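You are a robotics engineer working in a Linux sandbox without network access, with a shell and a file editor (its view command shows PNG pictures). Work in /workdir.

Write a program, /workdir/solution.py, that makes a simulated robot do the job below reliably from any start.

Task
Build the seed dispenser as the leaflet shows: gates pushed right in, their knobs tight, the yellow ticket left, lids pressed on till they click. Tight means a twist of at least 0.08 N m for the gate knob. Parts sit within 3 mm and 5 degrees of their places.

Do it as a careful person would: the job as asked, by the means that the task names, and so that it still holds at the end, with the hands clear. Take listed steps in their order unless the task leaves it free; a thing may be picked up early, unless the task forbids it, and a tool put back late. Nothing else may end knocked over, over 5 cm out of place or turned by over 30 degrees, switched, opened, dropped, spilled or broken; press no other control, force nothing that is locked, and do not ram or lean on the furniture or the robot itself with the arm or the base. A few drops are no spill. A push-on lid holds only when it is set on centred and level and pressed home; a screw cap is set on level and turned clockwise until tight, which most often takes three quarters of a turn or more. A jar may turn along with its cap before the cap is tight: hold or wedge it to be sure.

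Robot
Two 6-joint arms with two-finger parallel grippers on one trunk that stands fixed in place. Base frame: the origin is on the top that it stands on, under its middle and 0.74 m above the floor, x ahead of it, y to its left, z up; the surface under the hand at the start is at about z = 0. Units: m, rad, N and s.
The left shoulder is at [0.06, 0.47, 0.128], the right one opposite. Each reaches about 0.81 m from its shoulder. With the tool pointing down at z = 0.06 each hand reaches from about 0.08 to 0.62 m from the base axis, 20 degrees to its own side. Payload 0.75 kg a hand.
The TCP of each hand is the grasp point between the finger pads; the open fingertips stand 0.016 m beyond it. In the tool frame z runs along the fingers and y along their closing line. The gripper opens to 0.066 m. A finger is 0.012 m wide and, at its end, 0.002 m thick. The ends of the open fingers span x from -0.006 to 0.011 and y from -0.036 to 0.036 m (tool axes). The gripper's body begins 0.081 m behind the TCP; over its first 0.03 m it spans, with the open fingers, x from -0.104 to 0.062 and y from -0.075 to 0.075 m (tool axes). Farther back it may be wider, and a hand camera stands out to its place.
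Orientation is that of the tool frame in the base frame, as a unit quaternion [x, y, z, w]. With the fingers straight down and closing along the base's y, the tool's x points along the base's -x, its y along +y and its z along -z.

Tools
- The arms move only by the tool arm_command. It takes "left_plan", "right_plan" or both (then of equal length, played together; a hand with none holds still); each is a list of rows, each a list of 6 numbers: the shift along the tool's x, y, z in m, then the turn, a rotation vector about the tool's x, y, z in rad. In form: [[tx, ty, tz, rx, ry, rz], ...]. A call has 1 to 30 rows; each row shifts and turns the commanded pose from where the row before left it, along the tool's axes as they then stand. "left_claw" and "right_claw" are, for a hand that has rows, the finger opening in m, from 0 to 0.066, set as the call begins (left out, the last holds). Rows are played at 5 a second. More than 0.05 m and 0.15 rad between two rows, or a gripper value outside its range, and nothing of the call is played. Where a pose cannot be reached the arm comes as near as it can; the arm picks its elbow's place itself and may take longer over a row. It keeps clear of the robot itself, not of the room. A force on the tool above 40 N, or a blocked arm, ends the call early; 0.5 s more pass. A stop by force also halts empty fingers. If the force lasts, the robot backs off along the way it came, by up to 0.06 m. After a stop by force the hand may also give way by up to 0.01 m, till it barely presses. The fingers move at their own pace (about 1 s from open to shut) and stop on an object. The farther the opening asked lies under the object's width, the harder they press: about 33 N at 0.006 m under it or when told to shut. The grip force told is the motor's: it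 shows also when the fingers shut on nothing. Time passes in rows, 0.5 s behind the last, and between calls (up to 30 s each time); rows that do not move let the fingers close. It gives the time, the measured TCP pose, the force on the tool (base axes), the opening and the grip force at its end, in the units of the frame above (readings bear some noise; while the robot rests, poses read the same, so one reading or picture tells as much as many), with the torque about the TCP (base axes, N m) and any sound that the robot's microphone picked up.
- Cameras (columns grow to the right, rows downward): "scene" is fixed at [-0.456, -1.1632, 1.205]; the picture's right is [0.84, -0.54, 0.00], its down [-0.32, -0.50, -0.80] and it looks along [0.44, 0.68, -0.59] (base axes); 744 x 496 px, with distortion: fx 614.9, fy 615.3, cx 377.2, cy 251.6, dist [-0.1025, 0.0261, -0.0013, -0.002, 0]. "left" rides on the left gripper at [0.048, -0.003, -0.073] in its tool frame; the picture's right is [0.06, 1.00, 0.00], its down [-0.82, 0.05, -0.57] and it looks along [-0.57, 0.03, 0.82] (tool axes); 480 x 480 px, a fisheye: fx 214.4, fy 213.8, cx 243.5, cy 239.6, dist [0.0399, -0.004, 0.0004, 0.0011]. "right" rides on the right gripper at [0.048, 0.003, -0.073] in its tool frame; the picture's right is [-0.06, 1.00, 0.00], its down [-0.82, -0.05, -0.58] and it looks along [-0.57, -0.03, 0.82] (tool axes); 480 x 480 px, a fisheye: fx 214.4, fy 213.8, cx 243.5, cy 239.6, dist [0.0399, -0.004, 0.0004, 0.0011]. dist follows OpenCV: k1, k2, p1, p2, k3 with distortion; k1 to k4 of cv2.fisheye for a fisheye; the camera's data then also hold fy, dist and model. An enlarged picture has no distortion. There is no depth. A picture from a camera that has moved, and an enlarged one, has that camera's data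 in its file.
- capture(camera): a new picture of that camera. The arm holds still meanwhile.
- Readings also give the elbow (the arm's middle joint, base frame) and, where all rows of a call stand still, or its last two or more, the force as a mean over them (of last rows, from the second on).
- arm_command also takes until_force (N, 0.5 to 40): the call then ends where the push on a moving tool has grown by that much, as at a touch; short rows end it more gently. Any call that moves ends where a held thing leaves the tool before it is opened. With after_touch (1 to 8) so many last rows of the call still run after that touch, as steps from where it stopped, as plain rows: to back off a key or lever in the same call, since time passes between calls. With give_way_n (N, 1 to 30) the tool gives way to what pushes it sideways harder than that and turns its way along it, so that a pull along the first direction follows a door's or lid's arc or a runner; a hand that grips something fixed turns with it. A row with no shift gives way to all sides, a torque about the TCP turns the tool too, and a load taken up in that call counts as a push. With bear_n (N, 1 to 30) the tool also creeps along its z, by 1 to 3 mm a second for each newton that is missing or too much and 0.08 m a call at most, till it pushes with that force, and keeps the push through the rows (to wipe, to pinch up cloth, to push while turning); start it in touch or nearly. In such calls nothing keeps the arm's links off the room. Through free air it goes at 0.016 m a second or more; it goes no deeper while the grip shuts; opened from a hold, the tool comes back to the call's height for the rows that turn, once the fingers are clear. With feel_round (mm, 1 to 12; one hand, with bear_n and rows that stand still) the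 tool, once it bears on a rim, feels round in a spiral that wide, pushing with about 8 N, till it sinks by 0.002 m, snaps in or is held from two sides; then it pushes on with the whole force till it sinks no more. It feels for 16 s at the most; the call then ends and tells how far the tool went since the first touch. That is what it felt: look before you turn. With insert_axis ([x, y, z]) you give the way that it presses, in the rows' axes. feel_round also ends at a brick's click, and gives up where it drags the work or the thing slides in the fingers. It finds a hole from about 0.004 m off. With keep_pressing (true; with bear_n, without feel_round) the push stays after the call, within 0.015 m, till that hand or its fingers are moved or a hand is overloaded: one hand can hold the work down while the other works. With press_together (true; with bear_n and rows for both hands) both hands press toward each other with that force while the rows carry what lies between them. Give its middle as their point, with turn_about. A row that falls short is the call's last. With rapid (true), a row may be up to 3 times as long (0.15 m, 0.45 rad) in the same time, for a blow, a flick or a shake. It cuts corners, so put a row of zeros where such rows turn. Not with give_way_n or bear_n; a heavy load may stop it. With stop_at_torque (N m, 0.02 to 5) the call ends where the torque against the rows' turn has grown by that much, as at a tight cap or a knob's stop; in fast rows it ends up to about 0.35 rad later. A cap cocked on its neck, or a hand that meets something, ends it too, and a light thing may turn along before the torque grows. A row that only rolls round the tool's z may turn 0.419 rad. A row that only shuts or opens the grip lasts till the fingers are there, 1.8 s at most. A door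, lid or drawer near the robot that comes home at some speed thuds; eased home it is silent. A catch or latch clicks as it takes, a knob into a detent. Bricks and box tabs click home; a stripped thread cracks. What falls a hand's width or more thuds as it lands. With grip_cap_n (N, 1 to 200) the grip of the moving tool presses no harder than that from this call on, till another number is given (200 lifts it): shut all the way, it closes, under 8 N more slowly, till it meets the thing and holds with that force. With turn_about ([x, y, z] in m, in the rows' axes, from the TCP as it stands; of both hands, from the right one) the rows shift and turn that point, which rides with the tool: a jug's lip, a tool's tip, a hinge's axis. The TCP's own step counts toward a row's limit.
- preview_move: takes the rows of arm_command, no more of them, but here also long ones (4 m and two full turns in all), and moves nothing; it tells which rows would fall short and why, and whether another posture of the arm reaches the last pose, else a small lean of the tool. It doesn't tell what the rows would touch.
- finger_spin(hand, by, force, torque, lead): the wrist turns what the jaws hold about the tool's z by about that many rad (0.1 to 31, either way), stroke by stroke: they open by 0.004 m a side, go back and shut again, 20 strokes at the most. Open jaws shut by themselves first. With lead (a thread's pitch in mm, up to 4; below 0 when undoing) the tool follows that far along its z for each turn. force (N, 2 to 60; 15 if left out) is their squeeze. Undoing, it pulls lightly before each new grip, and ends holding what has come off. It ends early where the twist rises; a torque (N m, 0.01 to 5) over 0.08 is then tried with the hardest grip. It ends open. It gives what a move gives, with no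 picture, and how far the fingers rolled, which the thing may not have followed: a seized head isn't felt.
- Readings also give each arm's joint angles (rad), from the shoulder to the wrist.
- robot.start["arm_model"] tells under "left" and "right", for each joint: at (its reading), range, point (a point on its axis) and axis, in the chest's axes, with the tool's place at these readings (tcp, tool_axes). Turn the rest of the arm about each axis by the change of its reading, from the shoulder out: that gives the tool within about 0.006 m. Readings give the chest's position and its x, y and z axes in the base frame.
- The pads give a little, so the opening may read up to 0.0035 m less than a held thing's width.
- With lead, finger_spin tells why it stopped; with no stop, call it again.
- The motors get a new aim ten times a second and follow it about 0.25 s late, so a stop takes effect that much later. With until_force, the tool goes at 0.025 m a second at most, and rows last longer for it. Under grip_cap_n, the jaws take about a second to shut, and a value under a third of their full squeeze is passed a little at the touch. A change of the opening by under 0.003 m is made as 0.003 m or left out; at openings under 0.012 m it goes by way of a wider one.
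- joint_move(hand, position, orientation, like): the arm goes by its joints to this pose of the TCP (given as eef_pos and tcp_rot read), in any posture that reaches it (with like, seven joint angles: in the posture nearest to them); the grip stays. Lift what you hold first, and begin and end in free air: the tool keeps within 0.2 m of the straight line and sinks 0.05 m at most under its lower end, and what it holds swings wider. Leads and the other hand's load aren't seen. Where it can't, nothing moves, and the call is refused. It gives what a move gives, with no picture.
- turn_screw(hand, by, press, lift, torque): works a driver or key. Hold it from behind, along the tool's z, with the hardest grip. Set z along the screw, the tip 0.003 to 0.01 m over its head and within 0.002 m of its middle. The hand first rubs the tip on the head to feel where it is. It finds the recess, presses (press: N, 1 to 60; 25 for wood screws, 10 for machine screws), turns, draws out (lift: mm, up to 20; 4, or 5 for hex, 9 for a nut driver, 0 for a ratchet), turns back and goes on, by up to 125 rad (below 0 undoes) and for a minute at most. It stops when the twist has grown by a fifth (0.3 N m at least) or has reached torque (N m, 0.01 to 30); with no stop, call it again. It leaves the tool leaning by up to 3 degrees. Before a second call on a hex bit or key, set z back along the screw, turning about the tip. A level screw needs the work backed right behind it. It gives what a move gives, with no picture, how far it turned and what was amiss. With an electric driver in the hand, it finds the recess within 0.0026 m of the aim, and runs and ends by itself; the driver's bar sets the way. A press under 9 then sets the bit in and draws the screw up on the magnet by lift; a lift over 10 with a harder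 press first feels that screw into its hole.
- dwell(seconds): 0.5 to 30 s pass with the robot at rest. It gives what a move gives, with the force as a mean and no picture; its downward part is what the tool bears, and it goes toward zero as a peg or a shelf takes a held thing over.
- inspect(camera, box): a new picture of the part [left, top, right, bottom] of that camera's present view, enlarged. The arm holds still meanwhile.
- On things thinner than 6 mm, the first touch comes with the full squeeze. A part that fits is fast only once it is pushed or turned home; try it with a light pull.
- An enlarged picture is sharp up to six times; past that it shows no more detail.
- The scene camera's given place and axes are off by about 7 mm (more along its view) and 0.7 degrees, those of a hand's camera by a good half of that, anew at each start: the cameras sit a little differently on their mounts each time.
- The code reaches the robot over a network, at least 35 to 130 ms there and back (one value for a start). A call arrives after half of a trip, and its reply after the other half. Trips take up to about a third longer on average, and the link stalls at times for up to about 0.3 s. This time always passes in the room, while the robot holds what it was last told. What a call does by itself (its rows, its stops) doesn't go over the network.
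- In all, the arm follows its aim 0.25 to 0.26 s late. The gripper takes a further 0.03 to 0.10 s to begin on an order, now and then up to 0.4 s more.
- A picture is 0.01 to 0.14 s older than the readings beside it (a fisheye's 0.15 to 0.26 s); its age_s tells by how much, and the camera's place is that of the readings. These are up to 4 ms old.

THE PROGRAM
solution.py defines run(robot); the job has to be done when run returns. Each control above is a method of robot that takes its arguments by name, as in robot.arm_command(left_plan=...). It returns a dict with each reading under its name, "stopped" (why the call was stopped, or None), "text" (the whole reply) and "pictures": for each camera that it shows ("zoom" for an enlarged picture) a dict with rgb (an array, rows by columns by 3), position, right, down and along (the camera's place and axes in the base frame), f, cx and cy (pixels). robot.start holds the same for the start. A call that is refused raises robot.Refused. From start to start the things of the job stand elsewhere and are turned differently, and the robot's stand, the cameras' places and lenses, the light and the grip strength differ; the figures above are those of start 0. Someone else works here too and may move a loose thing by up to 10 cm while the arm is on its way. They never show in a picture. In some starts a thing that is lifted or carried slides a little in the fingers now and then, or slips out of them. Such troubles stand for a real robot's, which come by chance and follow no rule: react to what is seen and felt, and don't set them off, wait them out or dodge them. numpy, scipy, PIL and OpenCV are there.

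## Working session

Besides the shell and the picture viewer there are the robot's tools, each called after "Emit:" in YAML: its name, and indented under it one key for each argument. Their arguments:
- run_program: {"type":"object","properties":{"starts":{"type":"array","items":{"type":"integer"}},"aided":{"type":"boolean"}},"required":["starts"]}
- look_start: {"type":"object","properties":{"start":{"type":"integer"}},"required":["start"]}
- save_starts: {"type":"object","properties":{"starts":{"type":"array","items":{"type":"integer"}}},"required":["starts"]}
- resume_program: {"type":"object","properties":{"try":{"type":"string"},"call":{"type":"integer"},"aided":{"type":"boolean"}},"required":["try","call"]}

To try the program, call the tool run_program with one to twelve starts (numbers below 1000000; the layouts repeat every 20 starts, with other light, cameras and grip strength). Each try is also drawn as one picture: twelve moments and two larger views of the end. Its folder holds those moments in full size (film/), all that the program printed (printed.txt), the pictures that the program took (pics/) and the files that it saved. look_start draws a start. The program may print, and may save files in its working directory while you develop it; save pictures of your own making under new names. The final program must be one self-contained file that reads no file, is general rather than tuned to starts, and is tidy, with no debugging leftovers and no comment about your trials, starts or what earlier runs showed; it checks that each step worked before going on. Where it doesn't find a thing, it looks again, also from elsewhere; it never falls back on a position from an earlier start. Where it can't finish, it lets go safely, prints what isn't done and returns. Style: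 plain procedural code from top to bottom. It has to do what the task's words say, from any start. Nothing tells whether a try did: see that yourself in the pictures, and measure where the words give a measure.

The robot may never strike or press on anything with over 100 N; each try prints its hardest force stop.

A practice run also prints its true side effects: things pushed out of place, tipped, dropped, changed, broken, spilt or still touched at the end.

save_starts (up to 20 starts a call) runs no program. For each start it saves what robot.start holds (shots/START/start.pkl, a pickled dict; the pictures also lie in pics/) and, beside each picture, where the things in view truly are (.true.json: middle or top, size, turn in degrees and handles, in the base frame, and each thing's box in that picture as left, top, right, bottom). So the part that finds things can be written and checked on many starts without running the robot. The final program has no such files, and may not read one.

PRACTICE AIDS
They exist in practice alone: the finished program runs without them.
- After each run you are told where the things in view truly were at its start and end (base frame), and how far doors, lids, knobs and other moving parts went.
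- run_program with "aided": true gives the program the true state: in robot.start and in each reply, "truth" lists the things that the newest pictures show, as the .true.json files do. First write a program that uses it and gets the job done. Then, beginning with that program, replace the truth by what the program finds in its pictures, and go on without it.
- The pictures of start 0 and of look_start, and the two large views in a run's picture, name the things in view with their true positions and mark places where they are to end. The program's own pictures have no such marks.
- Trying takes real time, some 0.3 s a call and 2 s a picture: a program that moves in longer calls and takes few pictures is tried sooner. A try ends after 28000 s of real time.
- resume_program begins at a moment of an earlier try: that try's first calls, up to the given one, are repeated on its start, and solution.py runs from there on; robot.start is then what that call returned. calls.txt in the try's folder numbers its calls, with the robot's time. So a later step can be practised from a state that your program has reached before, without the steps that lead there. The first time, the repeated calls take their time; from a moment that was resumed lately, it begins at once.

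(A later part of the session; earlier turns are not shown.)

Emit:
run_program:
  starts: [60,61,62,63,64,65,66,67,68,69,70,71]

```text
start 60: the program ran to its end; ended at 1663 s after 1208 calls; force stops 0; side effects: none; picture: runs/035_start60/film.png
truly, at the start (base frame, m): dispenser foot middle [0.37, 0.15, 0.018], turned -90.0 degrees; bin bracket middle [0.219, 0.327, 0.024], turned -83.0 degrees; spill pan middle [0.371, 0.329, 0.009], turned 3.0 degrees; spill grid middle [0.535, 0.311, 0.007], turned -89.0 degrees; side panel middle [0.351, 0.528, 0.062], turned -90.0 degrees; spout housing middle [0.309, 0.002, 0.032], turned -99.0 degrees; slide gate middle [0.208, 0.193, 0.014], turned -90.0 degrees; seed hopper middle [0.413, -0.013, 0.058], turned -86.0 degrees; hopper pane middle [0.436, -0.228, 0.037], turned -75.0 degrees; chia price ticket middle [0.36, -0.249, 0.029], turned -75.0 degrees; side panel middle [0.351, 0.48, 0.062], turned -90.0 degrees; spout housing middle [0.301, -0.083, 0.032], turned -80.0 degrees; slide gate middle [0.213, 0.119, 0.014], turned -101.0 degrees; seed hopper middle [0.404, -0.105, 0.058], turned -93.0 degrees; hopper pane middle [0.475, -0.217, 0.037], turned -75.0 degrees; flax price ticket middle [0.399, -0.238, 0.029], turned -75.0 degrees
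truly, at the end (base frame, m): dispenser foot middle [0.37, 0.15, 0.018], turned -90.0 degrees; bin bracket middle [0.37, 0.15, 0.123], turned -90.0 degrees; spill pan middle [0.371, 0.149, 0.021], turned -90.0 degrees; spill grid middle [0.371, 0.149, 0.023], turned -90.0 degrees; side panel middle [0.37, 0.234, 0.068], turned -90.0 degrees; spout housing middle [0.365, 0.195, 0.125], turned -90.0 degrees; slide gate middle [0.343, 0.194, 0.147], turned -89.0 degrees; seed hopper middle [0.366, 0.105, 0.2], turned -90.0 degrees; hopper pane middle [0.348, 0.195, 0.217], turned -90.0 degrees; chia price ticket middle [0.328, 0.194, 0.257], turned -90.0 degrees; side panel middle [0.37, 0.066, 0.068], turned -90.0 degrees; spout housing middle [0.366, 0.105, 0.125], turned -90.0 degrees; slide gate middle [0.343, 0.105, 0.147], turned -91.0 degrees; seed hopper middle [0.366, 0.195, 0.2], turned -90.0 degrees; hopper pane middle [0.348, 0.105, 0.217], turned -90.0 degrees; flax price ticket middle [0.328, 0.104, 0.257], turned -90.0 degrees
[1208] 19 of 19 parts are mounted.
[1208] END mounted 19 real 3365 cpu 196

start 61: the program ran to its end; ended at 1923 s after 1382 calls; force stops 0; side effects: none; picture: runs/035_start61/film.png
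truly, at the start (base frame, m): dispenser foot middle [0.421, 0.105, 0.018], turned -88.0 degrees; bin bracket middle [0.247, 0.308, 0.024], turned -114.0 degrees; spill pan middle [0.415, 0.282, 0.009], turned 0.0 degrees; spill grid middle [0.6, 0.226, 0.007], turned -109.0 degrees; side panel middle [0.451, 0.434, 0.062], turned -67.0 degrees; spout housing middle [0.361, -0.05, 0.032], turned -80.0 degrees; slide gate middle [0.273, 0.138, 0.014], turned -105.0 degrees; seed hopper middle [0.489, -0.049, 0.058], turned -91.0 degrees; hopper pane middle [0.449, -0.253, 0.037], turned -86.0 degrees; chia price ticket middle [0.37, -0.258, 0.029], turned -86.0 degrees; side panel middle [0.469, 0.39, 0.062], turned -67.0 degrees; spout housing middle [0.367, -0.147, 0.032], turned -98.0 degrees; slide gate middle [0.268, 0.064, 0.014], turned -90.0 degrees; seed hopper middle [0.469, -0.141, 0.058], turned -96.0 degrees; hopper pane middle [0.489, -0.25, 0.037], turned -86.0 degrees; flax price ticket middle [0.41, -0.256, 0.029], turned -86.0 degrees
truly, at the end (base frame, m): dispenser foot middle [0.421, 0.105, 0.018], turned -88.0 degrees; bin bracket middle [0.421, 0.105, 0.123], turned -88.0 degrees; spill pan middle [0.421, 0.104, 0.021], turned 92.0 degrees; spill grid middle [0.421, 0.105, 0.023], turned -88.0 degrees; side panel middle [0.424, 0.021, 0.068], turned -88.0 degrees; spout housing middle [0.414, 0.15, 0.125], turned -88.0 degrees; slide gate middle [0.395, 0.059, 0.147], turned -89.0 degrees; seed hopper middle [0.415, 0.15, 0.2], turned -88.0 degrees; hopper pane middle [0.398, 0.149, 0.217], turned -88.0 degrees; chia price ticket middle [0.377, 0.148, 0.257], turned -88.0 degrees; side panel middle [0.418, 0.189, 0.068], turned -88.0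 degrees; spout housing middle [0.418, 0.06, 0.125], turned -89.0 degrees; slide gate middle [0.391, 0.149, 0.147], turned -89.0 degrees; seed hopper middle [0.418, 0.06, 0.2], turned -88.0 degrees; hopper pane middle [0.401, 0.06, 0.217], turned -88.0 degrees; flax price ticket middle [0.381, 0.058, 0.257], turned -88.0 degrees
[318] Trouble: the spout is not where it was.
[687] Trouble: the knob is not in its place.
[1382] 19 of 19 parts are mounted.
[1382] END mounted 19 real 3686 cpu 206

start 62: the program ran to its end; ended at 1817 s after 1339 calls; force stops 0; side effects: none; picture: runs/035_start62/film.png
truly, at the start (base frame, m): dispenser foot middle [0.42, 0.1, 0.018], turned -90.0 degrees; bin bracket middle [0.217, 0.297, 0.024], turned -75.0 degrees; spill pan middle [0.413, 0.296, 0.009], turned -2.0 degrees; spill grid middle [0.569, 0.258, 0.007], turned -85.0 degrees; side panel middle [0.507, 0.441, 0.062], turned -95.0 degrees; spout housing middle [0.349, -0.063, 0.032], turned -82.0 degrees; slide gate middle [0.251, 0.133, 0.014], turned -74.0 degrees; seed hopper middle [0.453, -0.06, 0.058], turned -93.0 degrees; hopper pane middle [0.473, -0.278, 0.037], turned -77.0 degrees; chia price ticket middle [0.396, -0.296, 0.029], turned -77.0 degrees; side panel middle [0.503, 0.393, 0.062], turned -95.0 degrees; spout housing middle [0.352, -0.179, 0.032], turned -81.0 degrees; slide gate middle [0.264, 0.056, 0.014], turned -93.0 degrees; seed hopper middle [0.468, -0.144, 0.058], turned -80.0 degrees; hopper pane middle [0.512, -0.269, 0.037], turned -77.0 degrees; flax price ticket middle [0.435, -0.287, 0.029], turned -77.0 degrees
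truly, at the end (base frame, m): dispenser foot middle [0.42, 0.1, 0.018], turned -90.0 degrees; bin bracket middle [0.42, 0.1, 0.123], turned -90.0 degrees; spill pan middle [0.421, 0.1, 0.021], turned 90.0 degrees; spill grid middle [0.421, 0.1, 0.023], turned -90.0 degrees; side panel middle [0.42, 0.184, 0.068], turned -90.0 degrees; spout housing middle [0.415, 0.054, 0.125], turned -90.0 degrees; slide gate middle [0.394, 0.144, 0.147], turned -90.0 degrees; seed hopper middle [0.416, 0.144, 0.2], turned -90.0 degrees; hopper pane middle [0.399, 0.145, 0.217], turned -90.0 degrees; chia price ticket middle [0.378, 0.144, 0.257], turned -90.0 degrees; side panel middle [0.42, 0.016, 0.068], turned -90.0 degrees; spout housing middle [0.416, 0.144, 0.125], turned -90.0 degrees; slide gate middle [0.392, 0.054, 0.147], turned -89.0 degrees; seed hopper middle [0.415, 0.054, 0.2], turned -90.0 degrees; hopper pane middle [0.398, 0.054, 0.217], turned -90.0 degrees; flax price ticket middle [0.377, 0.054, 0.257], turned -90.0 degrees
[656] Trouble: the knob is not in its place.
[1339] 19 of 19 parts are mounted.
[1339] END mounted 19 real 3554 cpu 198

start 63: the program ran to its end; ended at 1721 s after 1260 calls; force stops 0; side effects: none; picture: runs/035_start63/film.png
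truly, at the start (base frame, m): dispenser foot middle [0.423, 0.11, 0.018], turned -85.0 degrees; bin bracket middle [0.218, 0.288, 0.024], turned -95.0 degrees; spill pan middle [0.416, 0.289, 0.009], turned -4.0 degrees; spill grid middle [0.634, 0.26, 0.007], turned -87.0 degrees; side panel middle [0.46, 0.427, 0.062], turned -90.0 degrees; spout housing middle [0.387, -0.058, 0.032], turned -110.0 degrees; slide gate middle [0.272, 0.151, 0.014], turned -89.0 degrees; seed hopper middle [0.521, -0.053, 0.058], turned -107.0 degrees; hopper pane middle [0.487, -0.246, 0.037], turned -92.0 degrees; chia price ticket middle [0.408, -0.243, 0.029], turned -92.0 degrees; side panel middle [0.46, 0.379, 0.062], turned -90.0 degrees; spout housing middle [0.397, -0.154, 0.032], turned -101.0 degrees; slide gate middle [0.222, 0.083, 0.014], turned -99.0 degrees; seed hopper middle [0.508, -0.15, 0.058], turned -104.0 degrees; hopper pane middle [0.527, -0.248, 0.037], turned -92.0 degrees; flax price ticket middle [0.448, -0.245, 0.029], turned -92.0 degrees
truly, at the end (base frame, m): dispenser foot middle [0.423, 0.11, 0.018], turned -85.0 degrees; bin bracket middle [0.422, 0.11, 0.123], turned -85.0 degrees; spill pan middle [0.423, 0.109, 0.021], turned 95.0 degrees; spill grid middle [0.423, 0.11, 0.023], turned -85.0 degrees; side panel middle [0.415, 0.193, 0.068], turned -85.0 degrees; spout housing middle [0.421, 0.065, 0.125], turned -85.0 degrees; slide gate middle [0.39, 0.152, 0.147], turned -85.0 degrees; seed hopper middle [0.413, 0.154, 0.2], turned -85.0 degrees; hopper pane middle [0.396, 0.152, 0.217], turned -85.0 degrees; chia price ticket middle [0.375, 0.151, 0.257], turned -85.0 degrees; side panel middle [0.43, 0.026, 0.068], turned -85.0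 degrees; spout housing middle [0.413, 0.154, 0.125], turned -85.0 degrees; slide gate middle [0.399, 0.063, 0.147], turned -85.0 degrees; seed hopper middle [0.421, 0.065, 0.2], turned -85.0 degrees; hopper pane middle [0.404, 0.063, 0.217], turned -85.0 degrees; flax price ticket middle [0.383, 0.061, 0.257], turned -85.0 degrees
[1260] 19 of 19 parts are mounted.
[1260] END mounted 19 real 3444 cpu 190

start 64: the program ran to its end; ended at 1919 s after 1381 calls; force stops 0; side effects: none; picture: runs/035_start64/film.png
truly, at the start (base frame, m): dispenser foot middle [0.421, 0.096, 0.018], turned -86.0 degrees; bin bracket middle [0.201, 0.285, 0.024], turned -73.0 degrees; spill pan middle [0.426, 0.278, 0.009], turned -3.0 degrees; spill grid middle [0.611, 0.258, 0.007], turned -102.0 degrees; side panel middle [0.441, 0.438, 0.062], turned -55.0 degrees; spout housing middle [0.372, -0.06, 0.032], turned -86.0 degrees; slide gate middle [0.244, 0.139, 0.014], turned -86.0 degrees; seed hopper middle [0.506, -0.076, 0.058], turned -87.0 degrees; hopper pane middle [0.471, -0.252, 0.037], turned -82.0 degrees; chia price ticket middle [0.393, -0.262, 0.029], turned -82.0 degrees; side panel middle [0.468, 0.399, 0.062], turned -55.0 degrees; spout housing middle [0.361, -0.158, 0.032], turned -87.0 degrees; slide gate middle [0.217, 0.069, 0.014], turned -103.0 degrees; seed hopper middle [0.488, -0.163, 0.058], turned -86.0 degrees; hopper pane middle [0.51, -0.246, 0.037], turned -82.0 degrees; flax price ticket middle [0.432, -0.257, 0.029], turned -82.0 degrees
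truly, at the end (base frame, m): dispenser foot middle [0.421, 0.096, 0.018], turned -86.0 degrees; bin bracket middle [0.421, 0.096, 0.123], turned -86.0 degrees; spill pan middle [0.422, 0.096, 0.021], turned 94.0 degrees; spill grid middle [0.422, 0.095, 0.023], turned -86.0 degrees; side panel middle [0.427, 0.012, 0.068], turned -86.0 degrees; spout housing middle [0.412, 0.141, 0.125], turned -86.0 degrees; slide gate middle [0.39, 0.139, 0.147], turned -87.0 degrees; seed hopper middle [0.413, 0.141, 0.2], turned -86.0 degrees; hopper pane middle [0.396, 0.14, 0.217], turned -86.0 degrees; chia price ticket middle [0.375, 0.138, 0.257], turned -86.0 degrees; side panel middle [0.415, 0.18, 0.068], turned -86.0 degrees; spout housing middle [0.419, 0.051, 0.125], turned -85.0 degrees; slide gate middle [0.396, 0.049, 0.147], turned -86.0 degrees; seed hopper middle [0.419, 0.051, 0.2], turned -85.0 degrees; hopper pane middle [0.402, 0.05, 0.217], turned -85.0 degrees; flax price ticket middle [0.38, 0.048, 0.257], turned -85.0 degrees
[195] Trouble: the pan is not where it was.
[701] Trouble: the knob is not in its place.
[709] Trouble: the fingers can't get at the knob.
[1381] The right knob may not sit right.
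[1381] 19 of 19 parts are mounted.
[1381] END mounted 19 real 3665 cpu 211

start 65: the program ran to its end; ended at 1938 s after 1400 calls; force stops 0; side effects: none; picture: runs/035_start65/film.png
truly, at the start (base frame, m): dispenser foot middle [0.421, 0.096, 0.018], turned -93.0 degrees; bin bracket middle [0.251, 0.342, 0.024], turned -92.0 degrees; spill pan middle [0.408, 0.277, 0.009], turned -2.0 degrees; spill grid middle [0.586, 0.233, 0.007], turned -107.0 degrees; side panel middle [0.522, 0.418, 0.062], turned -94.0 degrees; spout housing middle [0.365, -0.07, 0.032], turned -73.0 degrees; slide gate middle [0.241, 0.158, 0.014], turned -69.0 degrees; seed hopper middle [0.49, -0.063, 0.058], turned -89.0 degrees; hopper pane middle [0.472, -0.247, 0.037], turned -95.0 degrees; chia price ticket middle [0.393, -0.239, 0.029], turned -95.0 degrees; side panel middle [0.518, 0.37, 0.062], turned -94.0 degrees; spout housing middle [0.382, -0.154, 0.032], turned -93.0 degrees; slide gate middle [0.281, 0.079, 0.014], turned -93.0 degrees; seed hopper middle [0.483, -0.158, 0.058], turned -88.0 degrees; hopper pane middle [0.511, -0.251, 0.037], turned -95.0 degrees; flax price ticket middle [0.433, -0.243, 0.029], turned -95.0 degrees
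truly, at the end (base frame, m): dispenser foot middle [0.421, 0.096, 0.018], turned -93.0 degrees; bin bracket middle [0.42, 0.096, 0.123], turned -93.0 degrees; spill pan middle [0.421, 0.096, 0.021], turned 87.0 degrees; spill grid middle [0.422, 0.096, 0.023], turned -93.0 degrees; side panel middle [0.416, 0.012, 0.068], turned -93.0 degrees; spout housing middle [0.413, 0.051, 0.125], turned -93.0 degrees; slide gate middle [0.394, 0.143, 0.147], turned -94.0 degrees; seed hopper middle [0.417, 0.141, 0.2], turned -93.0 degrees; hopper pane middle [0.4, 0.141, 0.217], turned -93.0 degrees; chia price ticket middle [0.381, 0.142, 0.257], turned -93.0 degrees; side panel middle [0.424, 0.18, 0.068], turned -93.0 degrees; spout housing middle [0.417, 0.141, 0.125], turned -93.0 degrees; slide gate middle [0.391, 0.053, 0.147], turned -93.0 degrees; seed hopper middle [0.413, 0.052, 0.2], turned -93.0 degrees; hopper pane middle [0.397, 0.052, 0.217], turned -93.0 degrees; flax price ticket middle [0.374, 0.054, 0.257], turned -93.0 degrees
[249] Trouble: the bracket is not where it was.
[274] Trouble: the left arm was stopped: stopped in row 4 (left hand): the held thing left the tool; the commanded pose is now the measured one.
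[717] Trouble: the knob is not in its place.
[1400] 19 of 19 parts are mounted.
[1400] END mounted 19 real 3732 cpu 211

start 66: the program ran to its end; ended at 1804 s after 1301 calls; force stops 0; side effects: none; picture: runs/035_start66/film.png
truly, at the start (base frame, m): dispenser foot middle [0.408, 0.106, 0.018], turned -90.0 degrees; bin bracket middle [0.214, 0.308, 0.024], turned -79.0 degrees; spill pan middle [0.374, 0.296, 0.009], turned -2.0 degrees; spill grid middle [0.565, 0.258, 0.007], turned -87.0 degrees; side panel middle [0.427, 0.453, 0.062], turned -85.0 degrees; spout housing middle [0.364, -0.074, 0.032], turned -89.0 degrees; slide gate middle [0.261, 0.144, 0.014], turned -94.0 degrees; seed hopper middle [0.489, -0.064, 0.058], turned -81.0 degrees; hopper pane middle [0.478, -0.273, 0.037], turned -86.0 degrees; chia price ticket middle [0.4, -0.278, 0.029], turned -86.0 degrees; side panel middle [0.432, 0.405, 0.062], turned -85.0 degrees; spout housing middle [0.355, -0.173, 0.032], turned -75.0 degrees; slide gate middle [0.268, 0.07, 0.014], turned -85.0 degrees; seed hopper middle [0.462, -0.166, 0.058], turned -72.0 degrees; hopper pane middle [0.518, -0.271, 0.037], turned -86.0 degrees; flax price ticket middle [0.44, -0.276, 0.029], turned -86.0 degrees
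truly, at the end (base frame, m): dispenser foot middle [0.408, 0.106, 0.018], turned -90.0 degrees; bin bracket middle [0.408, 0.106, 0.123], turned -90.0 degrees; spill pan middle [0.409, 0.106, 0.021], turned 90.0 degrees; spill grid middle [0.409, 0.105, 0.023], turned -90.0 degrees; side panel middle [0.408, 0.022, 0.068], turned -90.0 degrees; spout housing middle [0.403, 0.151, 0.125], turned -90.0 degrees; slide gate middle [0.379, 0.061, 0.147], turned -90.0 degrees; seed hopper middle [0.403, 0.151, 0.2], turned -91.0 degrees; hopper pane middle [0.386, 0.152, 0.217], turned -91.0 degrees; chia price ticket middle [0.365, 0.151, 0.257], turned -91.0 degrees; side panel middle [0.408, 0.19, 0.068], turned -90.0 degrees; spout housing middle [0.403, 0.061, 0.125], turned -90.0 degrees; slide gate middle [0.38, 0.151, 0.147], turned -91.0 degrees; seed hopper middle [0.403, 0.061, 0.2], turned -90.0 degrees; hopper pane middle [0.386, 0.061, 0.217], turned -90.0 degrees; flax price ticket middle [0.365, 0.061, 0.257], turned -91.0 degrees
[1301] 19 of 19 parts are mounted.
[1301] END mounted 19 real 3464 cpu 190

start 67: the program ran to its end; ended at 1977 s after 1409 calls; force stops 0; side effects: none; picture: runs/035_start67/film.png
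truly, at the start (base frame, m): dispenser foot middle [0.416, 0.114, 0.018], turned -93.0 degrees; bin bracket middle [0.248, 0.326, 0.024], turned -82.0 degrees; spill pan middle [0.415, 0.282, 0.009], turned 0.0 degrees; spill grid middle [0.611, 0.245, 0.007], turned -84.0 degrees; side panel middle [0.496, 0.422, 0.062], turned -93.0 degrees; spout housing middle [0.374, -0.059, 0.032], turned -113.0 degrees; slide gate middle [0.233, 0.16, 0.014], turned -95.0 degrees; seed hopper middle [0.502, -0.045, 0.058], turned -83.0 degrees; hopper pane middle [0.514, -0.279, 0.037], turned -82.0 degrees; chia price ticket middle [0.436, -0.29, 0.029], turned -82.0 degrees; side panel middle [0.493, 0.374, 0.062], turned -93.0 degrees; spout housing middle [0.358, -0.176, 0.032], turned -94.0 degrees; slide gate middle [0.227, 0.085, 0.014], turned -79.0 degrees; seed hopper middle [0.499, -0.143, 0.058], turned -108.0 degrees; hopper pane middle [0.554, -0.273, 0.037], turned -82.0 degrees; flax price ticket middle [0.476, -0.285, 0.029], turned -82.0 degrees
truly, at the end (base frame, m): dispenser foot middle [0.416, 0.114, 0.018], turned -93.0 degrees; bin bracket middle [0.416, 0.114, 0.123], turned -93.0 degrees; spill pan middle [0.416, 0.114, 0.021], turned 87.0 degrees; spill grid middle [0.416, 0.113, 0.023], turned -93.0 degrees; side panel middle [0.412, 0.03, 0.068], turned -93.0 degrees; spout housing middle [0.409, 0.069, 0.125], turned -93.0 degrees; slide gate middle [0.387, 0.07, 0.147], turned -93.0 degrees; seed hopper middle [0.414, 0.158, 0.2], turned -93.0 degrees; hopper pane middle [0.397, 0.159, 0.217], turned -93.0 degrees; chia price ticket middle [0.377, 0.161, 0.257], turned -93.0 degrees; side panel middle [0.42, 0.198, 0.068], turned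 -93.0 degrees; spout housing middle [0.414, 0.159, 0.125], turned -93.0 degrees; slide gate middle [0.391, 0.16, 0.147], turned -94.0 degrees; seed hopper middle [0.409, 0.068, 0.2], turned -93.0 degrees; hopper pane middle [0.392, 0.069, 0.217], turned -93.0 degrees; flax price ticket middle [0.371, 0.07, 0.257], turned -93.0 degrees
[673] Trouble: the knob is not in its place.
[709] Trouble: the knob is not in its place.
[743] Trouble: the knob is not in its place.
[1409] 19 of 19 parts are mounted.
[1409] END mounted 19 real 3752 cpu 198

start 68: the program ran to its end; ended at 1924 s after 1428 calls; force stops 0; side effects: none; picture: runs/035_start68/film.png
truly, at the start (base frame, m): dispenser foot middle [0.422, 0.113, 0.018], turned -89.0 degrees; bin bracket middle [0.238, 0.296, 0.024], turned -71.0 degrees; spill pan middle [0.426, 0.298, 0.009], turned -2.0 degrees; spill grid middle [0.601, 0.259, 0.007], turned -107.0 degrees; side panel middle [0.424, 0.463, 0.062], turned -91.0 degrees; spout housing middle [0.366, -0.041, 0.032], turned -86.0 degrees; slide gate middle [0.235, 0.147, 0.014], turned -90.0 degrees; seed hopper middle [0.463, -0.062, 0.058], turned -90.0 degrees; hopper pane middle [0.479, -0.27, 0.037], turned -73.0 degrees; chia price ticket middle [0.404, -0.292, 0.029], turned -73.0 degrees; side panel middle [0.423, 0.415, 0.062], turned -91.0 degrees; spout housing middle [0.369, -0.129, 0.032], turned -84.0 degrees; slide gate middle [0.249, 0.069, 0.014], turned -93.0 degrees; seed hopper middle [0.47, -0.142, 0.058], turned -83.0 degrees; hopper pane middle [0.518, -0.258, 0.037], turned -73.0 degrees; flax price ticket middle [0.442, -0.281, 0.029], turned -73.0 degrees
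truly, at the end (base frame, m): dispenser foot middle [0.422, 0.113, 0.018], turned -89.0 degrees; bin bracket middle [0.422, 0.113, 0.123], turned -89.0 degrees; spill pan middle [0.422, 0.112, 0.021], turned 91.0 degrees; spill grid middle [0.423, 0.112, 0.023], turned -89.0 degrees; side panel middle [0.423, 0.029, 0.068], turned -89.0 degrees; spout housing middle [0.418, 0.068, 0.125], turned -90.0 degrees; slide gate middle [0.395, 0.157, 0.147], turned -89.0 degrees; seed hopper middle [0.418, 0.067, 0.2], turned -90.0 degrees; hopper pane middle [0.401, 0.157, 0.217], turned -89.0 degrees; chia price ticket middle [0.38, 0.157, 0.257], turned -89.0 degrees; side panel middle [0.421, 0.197, 0.068], turned -89.0 degrees; spout housing middle [0.417, 0.158, 0.125], turned -89.0 degrees; slide gate middle [0.396, 0.068, 0.147], turned -91.0 degrees; seed hopper middle [0.418, 0.157, 0.2], turned -89.0 degrees; hopper pane middle [0.401, 0.067, 0.217], turned -90.0 degrees; flax price ticket middle [0.381, 0.067, 0.257], turned -90.0 degrees
[485] Trouble: the gate is stuck on its way in.
[525] Trouble: the gate is stuck on its way in.
[909] Trouble: the knob is not in its place.
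[1428] 19 of 19 parts are mounted.
[1428] END mounted 19 real 3756 cpu 211

start 69: the program ran to its end; ended at 1932 s after 1379 calls; force stops 0; side effects: none; picture: runs/035_start69/film.png
truly, at the start (base frame, m): dispenser foot middle [0.413, 0.157, 0.018], turned -92.0 degrees; bin bracket middle [0.259, 0.369, 0.024], turned -82.0 degrees; spill pan middle [0.412, 0.335, 0.009], turned -3.0 degrees; spill grid middle [0.623, 0.306, 0.007], turned -73.0 degrees; side panel middle [0.433, 0.514, 0.062], turned -92.0 degrees; spout housing middle [0.36, -0.014, 0.032], turned -90.0 degrees; slide gate middle [0.24, 0.193, 0.014], turned -91.0 degrees; seed hopper middle [0.483, -0.022, 0.058], turned -91.0 degrees; hopper pane middle [0.462, -0.212, 0.037], turned -66.0 degrees; chia price ticket middle [0.39, -0.245, 0.029], turned -66.0 degrees; side panel middle [0.431, 0.466, 0.062], turned -92.0 degrees; spout housing middle [0.354, -0.095, 0.032], turned -99.0 degrees; slide gate middle [0.24, 0.104, 0.014], turned -94.0 degrees; seed hopper middle [0.464, -0.097, 0.058], turned -90.0 degrees; hopper pane middle [0.498, -0.196, 0.037], turned -66.0 degrees; flax price ticket middle [0.426, -0.228, 0.029], turned -66.0 degrees
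truly, at the end (base frame, m): dispenser foot middle [0.413, 0.157, 0.018], turned -92.0 degrees; bin bracket middle [0.413, 0.157, 0.123], turned -92.0 degrees; spill pan middle [0.414, 0.156, 0.021], turned 88.0 degrees; spill grid middle [0.413, 0.157, 0.023], turned -92.0 degrees; side panel middle [0.416, 0.241, 0.068], turned -92.0 degrees; spout housing middle [0.406, 0.112, 0.125], turned -92.0 degrees; slide gate middle [0.38, 0.113, 0.147], turned -93.0 degrees; seed hopper middle [0.406, 0.113, 0.2], turned -92.0 degrees; hopper pane middle [0.393, 0.203, 0.217], turned -92.0 degrees; chia price ticket middle [0.371, 0.204, 0.257], turned -92.0 degrees; side panel middle [0.41, 0.073, 0.068], turned -92.0 degrees; spout housing middle [0.41, 0.202, 0.125], turned -92.0 degrees; slide gate middle [0.388, 0.203, 0.147], turned -93.0 degrees; seed hopper middle [0.41, 0.202, 0.2], turned -92.0 degrees; hopper pane middle [0.389, 0.113, 0.217], turned -92.0 degrees; flax price ticket middle [0.368, 0.114, 0.257], turned -92.0 degrees
[76] Trouble: the left arm was stopped: stopped in row 8 (left hand): the held thing left the tool; the commanded pose is now the measured one.
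[147] Trouble: the left arm was stopped: stopped in row 7 (left hand): the held thing left the tool; the commanded pose is now the measured one.
[652] Trouble: the knob is not in its place.
[832] Trouble: the knob is not in its place.
[905] Trouble: the left arm was stopped: stopped in row 5 (left hand): the held thing left the tool; the commanded pose is now the measured one.
solution.py:2378: UserWarning: Gimbal lock detected. Setting third angle to zero since it is not possible to uniquely determine all angles.
  if before: before(*a,**k)
[1096] Trouble: the pane is not in its place.
[1104] Trouble: the fingers can't get at the pane.
[1379] The right pane may not sit right.
[1379] 19 of 19 parts are mounted.
[1379] END mounted 19 real 3620 cpu 216

start 70: the program ran to its end; ended at 1721 s after 1281 calls; force stops 0; side effects: none; picture: runs/035_start70/film.png
truly, at the start (base frame, m): dispenser foot middle [0.368, 0.16, 0.018], turned -87.0 degrees; bin bracket middle [0.212, 0.401, 0.024], turned -98.0 degrees; spill pan middle [0.361, 0.344, 0.009], turned -3.0 degrees; spill grid middle [0.502, 0.356, 0.007], turned -94.0 degrees; side panel middle [0.465, 0.513, 0.062], turned -84.0 degrees; spout housing middle [0.306, -0.014, 0.032], turned -78.0 degrees; slide gate middle [0.19, 0.222, 0.014], turned -60.0 degrees; seed hopper middle [0.422, 0.01, 0.058], turned -87.0 degrees; hopper pane middle [0.369, -0.194, 0.037], turned -98.0 degrees; chia price ticket middle [0.291, -0.183, 0.029], turned -98.0 degrees; side panel middle [0.47, 0.465, 0.062], turned -84.0 degrees; spout housing middle [0.309, -0.094, 0.032], turned -90.0 degrees; slide gate middle [0.191, 0.123, 0.014], turned -90.0 degrees; seed hopper middle [0.427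, -0.087, 0.058], turned -80.0 degrees; hopper pane middle [0.409, -0.199, 0.037], turned -98.0 degrees; flax price ticket middle [0.331, -0.189, 0.029], turned -98.0 degrees
truly, at the end (base frame, m): dispenser foot middle [0.368, 0.16, 0.018], turned -87.0 degrees; bin bracket middle [0.368, 0.16, 0.123], turned -87.0 degrees; spill pan middle [0.369, 0.16, 0.021], turned -87.0 degrees; spill grid middle [0.368, 0.16, 0.023], turned -87.0 degrees; side panel middle [0.372, 0.076, 0.068], turned -87.0 degrees; spout housing middle [0.365, 0.114, 0.125], turned -87.0 degrees; slide gate middle [0.339, 0.203, 0.147], turned -87.0 degrees; seed hopper middle [0.365, 0.114, 0.2], turned -87.0 degrees; hopper pane middle [0.343, 0.203, 0.217], turned -87.0 degrees; chia price ticket middle [0.324, 0.202, 0.257], turned -87.0 degrees; side panel middle [0.365, 0.244, 0.068], turned -87.0 degrees; spout housing middle [0.361, 0.204, 0.125], turned -87.0 degrees; slide gate middle [0.343, 0.113, 0.147], turned -87.0 degrees; seed hopper middle [0.361, 0.204, 0.2], turned -87.0 degrees; hopper pane middle [0.348, 0.114, 0.217], turned -87.0 degrees; flax price ticket middle [0.328, 0.112, 0.257], turned -87.0 degrees
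[1281] 19 of 19 parts are mounted.
[1281] END mounted 19 real 3411 cpu 206

start 71: the program ran to its end; ended at 1719 s after 1270 calls; force stops 0; side effects: none; picture: runs/035_start71/film.png
truly, at the start (base frame, m): dispenser foot middle [0.368, 0.146, 0.018], turned -94.0 degrees; bin bracket middle [0.225, 0.373, 0.024], turned -93.0 degrees; spill pan middle [0.373, 0.348, 0.009], turned -4.0 degrees; spill grid middle [0.574, 0.272, 0.007], turned -83.0 degrees; side panel middle [0.406, 0.505, 0.062], turned -53.0 degrees; spout housing middle [0.314, -0.009, 0.032], turned -100.0 degrees; slide gate middle [0.216, 0.175, 0.014], turned -86.0 degrees; seed hopper middle [0.427, -0.016, 0.058], turned -82.0 degrees; hopper pane middle [0.402, -0.202, 0.037], turned -65.0 degrees; chia price ticket middle [0.331, -0.236, 0.029], turned -65.0 degrees; side panel middle [0.435, 0.467, 0.062], turned -53.0 degrees; spout housing middle [0.308, -0.087, 0.032], turned -91.0 degrees; slide gate middle [0.217, 0.098, 0.014], turned -100.0 degrees; seed hopper middle [0.42, -0.097, 0.058], turned -91.0 degrees; hopper pane middle [0.438, -0.185, 0.037], turned -65.0 degrees; flax price ticket middle [0.367, -0.219, 0.029], turned -65.0 degrees
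truly, at the end (base frame, m): dispenser foot middle [0.369, 0.146, 0.018], turned -94.0 degrees; bin bracket middle [0.368, 0.146, 0.123], turned -94.0 degrees; spill pan middle [0.369, 0.145, 0.021], turned -94.0 degrees; spill grid middle [0.37, 0.145, 0.023], turned -94.0 degrees; side panel middle [0.363, 0.062, 0.068], turned -94.0 degrees; spout housing middle [0.36, 0.101, 0.125], turned -94.0 degrees; slide gate middle [0.337, 0.103, 0.147], turned -95.0 degrees; seed hopper middle [0.361, 0.101, 0.2], turned -94.0 degrees; hopper pane middle [0.344, 0.103, 0.217], turned -94.0 degrees; chia price ticket middle [0.329, 0.193, 0.257], turned -94.0 degrees; side panel middle [0.375, 0.229, 0.068], turned -94.0 degrees; spout housing middle [0.366, 0.191, 0.125], turned -94.0 degrees; slide gate middle [0.344, 0.192, 0.147], turned -93.0 degrees; seed hopper middle [0.366, 0.191, 0.2], turned -94.0 degrees; hopper pane middle [0.349, 0.193, 0.217], turned -94.0 degrees; flax price ticket middle [0.323, 0.104, 0.257], turned -94.0 degrees
[623] Trouble: the knob is not where it was.
[790] Trouble: the knob is not in its place.
[1270] 19 of 19 parts are mounted.
[1270] END mounted 19 real 3346 cpu 203
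```

```bash
cd /workdir && cat dev/lg.sh && for r in 61 62 64 65 67 68 69 71; do echo == $r; grep -n "Trouble\|SITS knob\|SITS gate" runs/035_start$r/log.txt | cut -c1-190; done
```

```text
#!/bin/bash
# lg.sh RUN FROM TO
grep -v "stops so far" /workdir/runs/$1/log.txt | awk -F'[][ ]' -v a=$2 -v b=$3 '$2>=a && $2<=b' | cut -c1-${4:-200}
== 61
403:[318 404s] PRINT Trouble: the spout is not where it was.
692:[484 631s]   SITS gate 1 True (0.0015,) proud -0.8 go -0.9 aside [ 0.  -1.1  0.3] turn [0.1 0.1 0.2]
700:[489 636s]   SITS gate 1 True () proud -0.0 go -0.3 aside [ 0.  -0.6  0.7] turn [ 0.3 -0.   0.8]
765:[535 693s]   SITS gate 2 True (0.0015,) proud 0.2 go 0.1 aside [ 0.   0.1 -0.3] turn [ 0.1  0.5 -0.1]
773:[540 698s]   SITS gate 2 True () proud 0.2 go 0.1 aside [0.  0.2 0.5] turn [-0.   0.7 -0.1]
850:[687 941s]   SITS knob 1 True () proud 0.3 go 0.1 aside [-0.1  0.2  0. ] turn [-0.1 -0.9  1.8]
851:[687 941s]   SITS gate 1 False () proud 7.4 go 7.0 aside [0.  0.6 0.3] turn [-0.  -0.  -1.2]
852:[687 941s] PRINT Trouble: the knob is not in its place.
873:[718 975s]   SITS knob 1 True () proud 0.4 go 0.1 aside [0.  0.1 0. ] turn [-0.1 -0.9  0.1]
874:[718 975s]   SITS gate 1 True () proud 1.1 go 0.9 aside [0.  0.2 0.3] turn [-0.   0.1 -0.5]
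950:[869 1225s]   SITS knob 2 True () proud 0.6 go 0.4 aside [-0.   0.1  0. ] turn [-0.1 -0.9  0.8]
951:[869 1225s]   SITS gate 2 True () proud 1.4 go 1.2 aside [0.  0.4 0.4] turn [-0.   0.1 -0.7]
== 62
630:[454 555s]   SITS gate 2 True (0.0015,) proud -0.1 go -0.2 aside [0.  0.  0.8] turn [-0.3  0.1 -0.4]
638:[459 560s]   SITS gate 2 True () proud 0.1 go -0.0 aside [ 0.  -0.1  0.6] turn [ 0.1  0.1 -0.4]
703:[504 614s]   SITS gate 1 True (0.0015,) proud 0.0 go -0.1 aside [ 0.  -0.6  0.8] turn [-0.2  0.3 -0.2]
711:[509 619s]   SITS gate 1 True () proud 0.1 go -0.0 aside [ 0.  -0.2  0.6] turn [ 0.   0.3 -0.3]
793:[656 852s]   SITS knob 1 True () proud 0.6 go 0.2 aside [-0.2  0.   0. ] turn [ 0.1 -1.4 -9.2]
794:[656 852s]   SITS gate 2 False () proud 6.6 go 6.3 aside [0.  0.1 0.3] turn [-0.   0.1 -0.9]
795:[656 852s] PRINT Trouble: the knob is not in its place.
819:[689 887s]   SITS knob 1 True () proud 0.5 go 0.1 aside [-0.1 -0.1  0. ] turn [-0.2 -1.4 -8.7]
820:[689 887s]   SITS gate 2 True () proud 1.8 go 1.8 aside [ 0.  -0.1  0.2] turn [0.  0.1 0.1]
896:[829 1117s]   SITS knob 2 True () proud 1.0 go 0.8 aside [0. 0. 0.] turn [ 0.4 -0.5 -0. ]
897:[829 1117s]   SITS gate 1 True () proud 0.9 go 0.6 aside [ 0.  -0.2  0.3] turn [ 0.2 -0.1  0.8]
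== 64
267:[195 223s] PRINT Trouble: the pan is not where it was.
689:[505 627s]   SITS gate 2 True (0.0015,) proud -0.4 go -0.5 aside [ 0.  -1.8  0. ] turn [0.2 0.6 0.1]
697:[510 632s]   SITS gate 2 True () proud 0.3 go -0.0 aside [ 0.  -0.1  0.3] turn [0.7 0.3 0.9]
762:[555 687s]   SITS gate 1 True (0.0015,) proud -0.1 go -0.1 aside [ 0.  -2.1  1. ] turn [-0.1 -0.  -0.1]
769:[560 693s]   SITS gate 1 True () proud 0.2 go 0.1 aside [ 0.  -0.2  0.6] turn [0.4 0.8 0.4]
848:[701 924s]   SITS knob 1 True () proud 0.2 go -0.1 aside [ 0.6 -0.   0. ] turn [ 0.2 -1.3 -0.3]
849:[701 924s]   SITS gate 2 False () proud 2.0 go 1.8 aside [0.  0.2 0.3] turn [ 0.  -0.1 -0.4]
850:[701 924s] PRINT Trouble: the knob is not in its place.
854:[709 933s] PRINT Trouble: the fingers can't get at the knob.
933:[855 1171s]   SITS knob 2 True () proud -0.0 go -0.3 aside [0.8 0.2 0. ] turn [-0.2 -0.8  0.3]
934:[855 1171s]   SITS gate 1 True () proud 1.8 go 1.4 aside [0.  0.6 0.3] turn [ 0.  -0.1 -1.2]
== 65
332:[249 314s] PRINT Trouble: the bracket is not where it was.
378:[274 353s] PRINT Trouble: the left arm was stopped: stopped in row 4 (left hand): the held thing left the tool; the commanded pose is now the measured one.
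701:[516 663s]   SITS gate 2 True (0.0015,) proud -0.8 go -0.9 aside [ 0.  -1.2 -0.2] turn [-0.1  0.6  0.3]
709:[521 669s]   SITS gate 2 True () proud -0.4 go -0.6 aside [ 0.  -0.4  0.3] turn [ 0.2 -0.2  0.3]
774:[566 723s]   SITS gate 1 True (0.0015,) proud -0.1 go -0.2 aside [ 0.  -0.5  0.5] turn [0.5 0.4 0.2]
782:[571 728s]   SITS gate 1 True () proud -0.1 go -0.1 aside [ 0.  -0.3  0.2] turn [0.3 0.3 0.1]
861:[717 965s]   SITS knob 1 True () proud 0.4 go 0.2 aside [-0.2 -0.   0. ] turn [-0.1 -1.1 -0. ]
862:[717 965s]   SITS gate 2 False () proud 3.0 go 3.0 aside [ 0.  -0.1  0.1] turn [ 0.  -0.1 -0.1]
863:[717 965s] PRINT Trouble: the knob is not in its place.
886:[750 1000s]   SITS knob 1 True () proud 0.4 go 0.2 aside [-0.1  0.1  0. ] turn [ 0.  -1.  -0.2]
887:[750 1000s]   SITS gate 2 True () proud 0.5 go 0.2 aside [0.  0.5 0.1] turn [-0.1 -0.1 -0.9]
962:[903 1242s]   SITS knob 2 True () proud 0.7 go 0.5 aside [-0.2 -0.   0. ] turn [-0.3 -0.2  0.2]
963:[903 1242s]   SITS gate 1 True () proud 0.6 go 0.3 aside [0.  0.2 0.1] turn [-0.   0.  -0.8]
== 67
664:[479 602s]   SITS gate 1 True (0.0015,) proud 0.0 go -0.1 aside [ 0.  -0.6 -0.1] turn [-0.1  0.6 -0.4]
672:[484 608s]   SITS gate 1 True () proud 0.2 go 0.1 aside [0.  0.  0.5] turn [ 0.3  0.1 -0.3]
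737:[529 666s]   SITS gate 2 True (0.0015,) proud -0.3 go -0.4 aside [ 0.  -0.4  0.1] turn [0.  0.2 0.2]
745:[534 672s]   SITS gate 2 True () proud -0.1 go -0.2 aside [ 0.  -0.1  0.4] turn [-0.1  0.4  0.2]
819:[673 904s]   SITS knob 2 True () proud 0.4 go 0.2 aside [0.  0.2 0. ] turn [-0.1 -1.1  1.4]
820:[673 904s]   SITS gate 1 False () proud 2.5 go 2.4 aside [0.  0.3 0.4] turn [ 0.   0.  -0.4]
821:[673 904s] PRINT Trouble: the knob is not in its place.
845:[709 945s]   SITS knob 2 True () proud 0.3 go 0.0 aside [ 0.1 -0.   0. ] turn [-0.2 -1.  -0. ]
846:[709 945s]   SITS gate 1 False () proud 2.6 go 2.5 aside [0.  0.1 0.5] turn [-0.   0.1 -0.4]
847:[709 945s] PRINT Trouble: the knob is not in its place.
871:[743 983s]   SITS knob 2 True () proud 0.6 go 0.3 aside [ 0.7 -0.1  0. ] turn [-0.2 -1.   0. ]
872:[743 983s]   SITS gate 1 False () proud 2.4 go 2.3 aside [ 0.  -0.1  0.3] turn [-0.   0.  -0.3]
873:[743 983s] PRINT Trouble: the knob is not in its place.
897:[779 1022s]   SITS knob 2 True () proud 0.6 go 0.3 aside [ 0.6 -0.2  0. ] turn [-0.2 -0.8  0. ]
898:[779 1022s]   SITS gate 1 True () proud 1.5 go 1.3 aside [ 0.  -0.2  0.4] turn [-0.1 -0.1  0.6]
971:[919 1260s]   SITS knob 1 True () proud 0.2 go -0.0 aside [0.8 0.2 0. ] turn [-0.1 -0.9  1.8]
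972:[919 1260s]   SITS gate 2 True () proud 1.6 go 1.4 aside [0.  0.6 0.2] turn [-0.  -0.1 -0.4]
== 68
667:[485 586s]   SITS gate 2 False (0.0015,) proud -2.4 go -2.4 aside [ 0.  -2.6  6.9] turn [-0.5 -0.  -0.1]
668:[485 586s] PRINT Trouble: the gate is stuck on its way in.
733:[525 626s]   SITS gate 2 False (0.0015,) proud -1.7 go -1.8 aside [ 0.  -2.7  5.1] turn [-0.6  0.4 -0.3]
734:[525 626s] PRINT Trouble: the gate is stuck on its way in.
797:[563 666s]   SITS gate 2 True (0.0015,) proud -0.1 go -0.1 aside [ 0.  -2.7  0. ] turn [0.2 0.6 0. ]
805:[568 671s]   SITS gate 2 True () proud 0.4 go 0.1 aside [ 0.  -0.6  0.6] turn [0.1 0.1 0.9]
869:[613 727s]   SITS gate 1 True (0.0015,) proud -0.6 go -0.6 aside [ 0.  -1.8  0.2] turn [-0.3  0.5  0.2]
877:[618 733s]   SITS gate 1 True () proud 0.2 go 0.2 aside [ 0.  -0.4  0.4] turn [0.6 0.2 0.2]
952:[765 980s]   SITS knob 2 True () proud 0.5 go 0.2 aside [ 0.1 -0.   0. ] turn [-0.3 -0.9  1.5]
953:[765 980s]   SITS gate 2 True () proud 1.3 go 1.3 aside [ 0.  -0.2  0.4] turn [-0.   0.  -0.1]
1028:[909 1212s]   SITS knob 1 True () proud 0.1 go -0.1 aside [0.1 0.3 0. ] turn [-0.  -0.9  1.6]
1029:[909 1212s]   SITS gate 1 False () proud 2.1 go 1.8 aside [0.  0.6 0.4] turn [ 0.   0.  -0.9]
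1030:[909 1212s] PRINT Trouble: the knob is not in its place.
1052:[940 1243s]   SITS knob 1 True () proud 0.5 go 0.4 aside [ 0.6 -0.3  0. ] turn [-0.  -0.7  0.2]
1053:[940 1243s]   SITS gate 1 True () proud 1.0 go 0.9 aside [ 0.  -0.2  0.2] turn [-0.  -0.2 -0.1]
== 69
86:[76 96s] PRINT Trouble: the left arm was stopped: stopped in row 8 (left hand): the held thing left the tool; the commanded pose is now the measured one.
190:[147 190s] PRINT Trouble: the left arm was stopped: stopped in row 7 (left hand): the held thing left the tool; the commanded pose is now the measured one.
672:[476 610s]   SITS gate 1 True (0.0015,) proud 0.4 go 0.2 aside [ 0.  -0.   0.8] turn [-0.1  0.2 -0.5]
680:[481 614s]   SITS gate 1 True () proud 0.2 go 0.0 aside [0.  0.1 0.2] turn [ 0.3  0.2 -0.4]
747:[528 672s]   SITS gate 2 True (0.0015,) proud 1.5 go 0.3 aside [ 0.  -0.5  1. ] turn [ 0.6 -2.4 -0. ]
755:[533 677s]   SITS gate 2 True () proud 0.9 go 0.8 aside [ 0.  -0.   0.5] turn [ 0.4  0.3 -0.3]
823:[652 874s]   SITS knob 1 True () proud 0.5 go 0.2 aside [0.5 0.  0. ] turn [-0.3 -1.  -0.4]
824:[652 874s]   SITS gate 1 False () proud 2.3 go 1.8 aside [0.  0.2 0.1] turn [-0.1 -0.1 -1.3]
825:[652 874s] PRINT Trouble: the knob is not in its place.
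848:[686 910s]   SITS knob 1 True () proud 0.3 go -0.1 aside [-0.  -0.2  0. ] turn [-0.4 -1.1 -0.5]
849:[686 910s]   SITS gate 1 True () proud 0.6 go 0.6 aside [ 0.  -0.5  0.3] turn [-0.  0.  0.]
924:[832 1155s]   SITS knob 2 True () proud 0.5 go 0.3 aside [-0.1  0.2  0. ] turn [-0.1 -0.9  0.8]
925:[832 1155s]   SITS gate 2 False () proud 3.9 go 3.6 aside [0.  0.3 0.4] turn [-0.   0.1 -0.8]
926:[832 1155s] PRINT Trouble: the knob is not in its place.
950:[866 1190s]   SITS knob 2 True () proud 0.7 go 0.4 aside [0.2 0.  0. ] turn [-0.3 -0.8 -0.3]
951:[866 1190s]   SITS gate 2 True () proud 1.2 go 1.0 aside [0.  0.2 0.4] turn [-0.1  0.1 -0.7]
977:[905 1248s] PRINT Trouble: the left arm was stopped: stopped in row 5 (left hand): the held thing left the tool; the commanded pose is now the measured one.
1254:[1096 1536s] PRINT Trouble: the pane is not in its place.
1258:[1104 1548s] PRINT Trouble: the fingers can't get at the pane.
== 71
632:[440 543s]   SITS gate 1 True (0.0015,) proud 0.5 go 0.2 aside [0.  0.  1.4] turn [ 0.1  0.2 -0.8]
640:[445 548s]   SITS gate 1 True () proud 0.3 go 0.2 aside [0.  0.1 0.4] turn [-0.1  0.2 -0.5]
707:[492 603s]   SITS gate 2 True (0.0015,) proud 0.1 go 0.1 aside [ 0.  -0.3 -0.2] turn [0.2 0.3 0.1]
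715:[497 608s]   SITS gate 2 True () proud 0.8 go 0.3 aside [ 0.  -0.8  0.6] turn [0.1 0.1 1.4]
784:[619 799s]   SITS knob 2 True () proud 0.5 go 0.3 aside [-0.   0.2  0. ] turn [-0.2 -0.9  0. ]
785:[619 799s]   SITS gate 1 True () proud 1.8 go 1.6 aside [0.  0.3 0.3] turn [-0.   0.  -0.5]
791:[623 810s] PRINT Trouble: the knob is not where it was.
898:[790 1078s]   SITS knob 1 True () proud 0.6 go 0.3 aside [-0.2  0.   0. ] turn [-0.  -1.2  0.3]
899:[790 1078s]   SITS gate 2 False () proud 5.1 go 4.8 aside [0.  0.3 0.4] turn [ 0.   0.  -0.8]
900:[790 1078s] PRINT Trouble: the knob is not in its place.
925:[826 1114s]   SITS knob 1 True () proud 0.4 go 0.2 aside [ 0.3 -0.2  0. ] turn [-0.3 -0.9  0.4]
926:[826 1114s]   SITS gate 2 True () proud 0.8 go 0.5 aside [ 0.  -0.1  0.3] turn [-0.  -0.   0.7]
```

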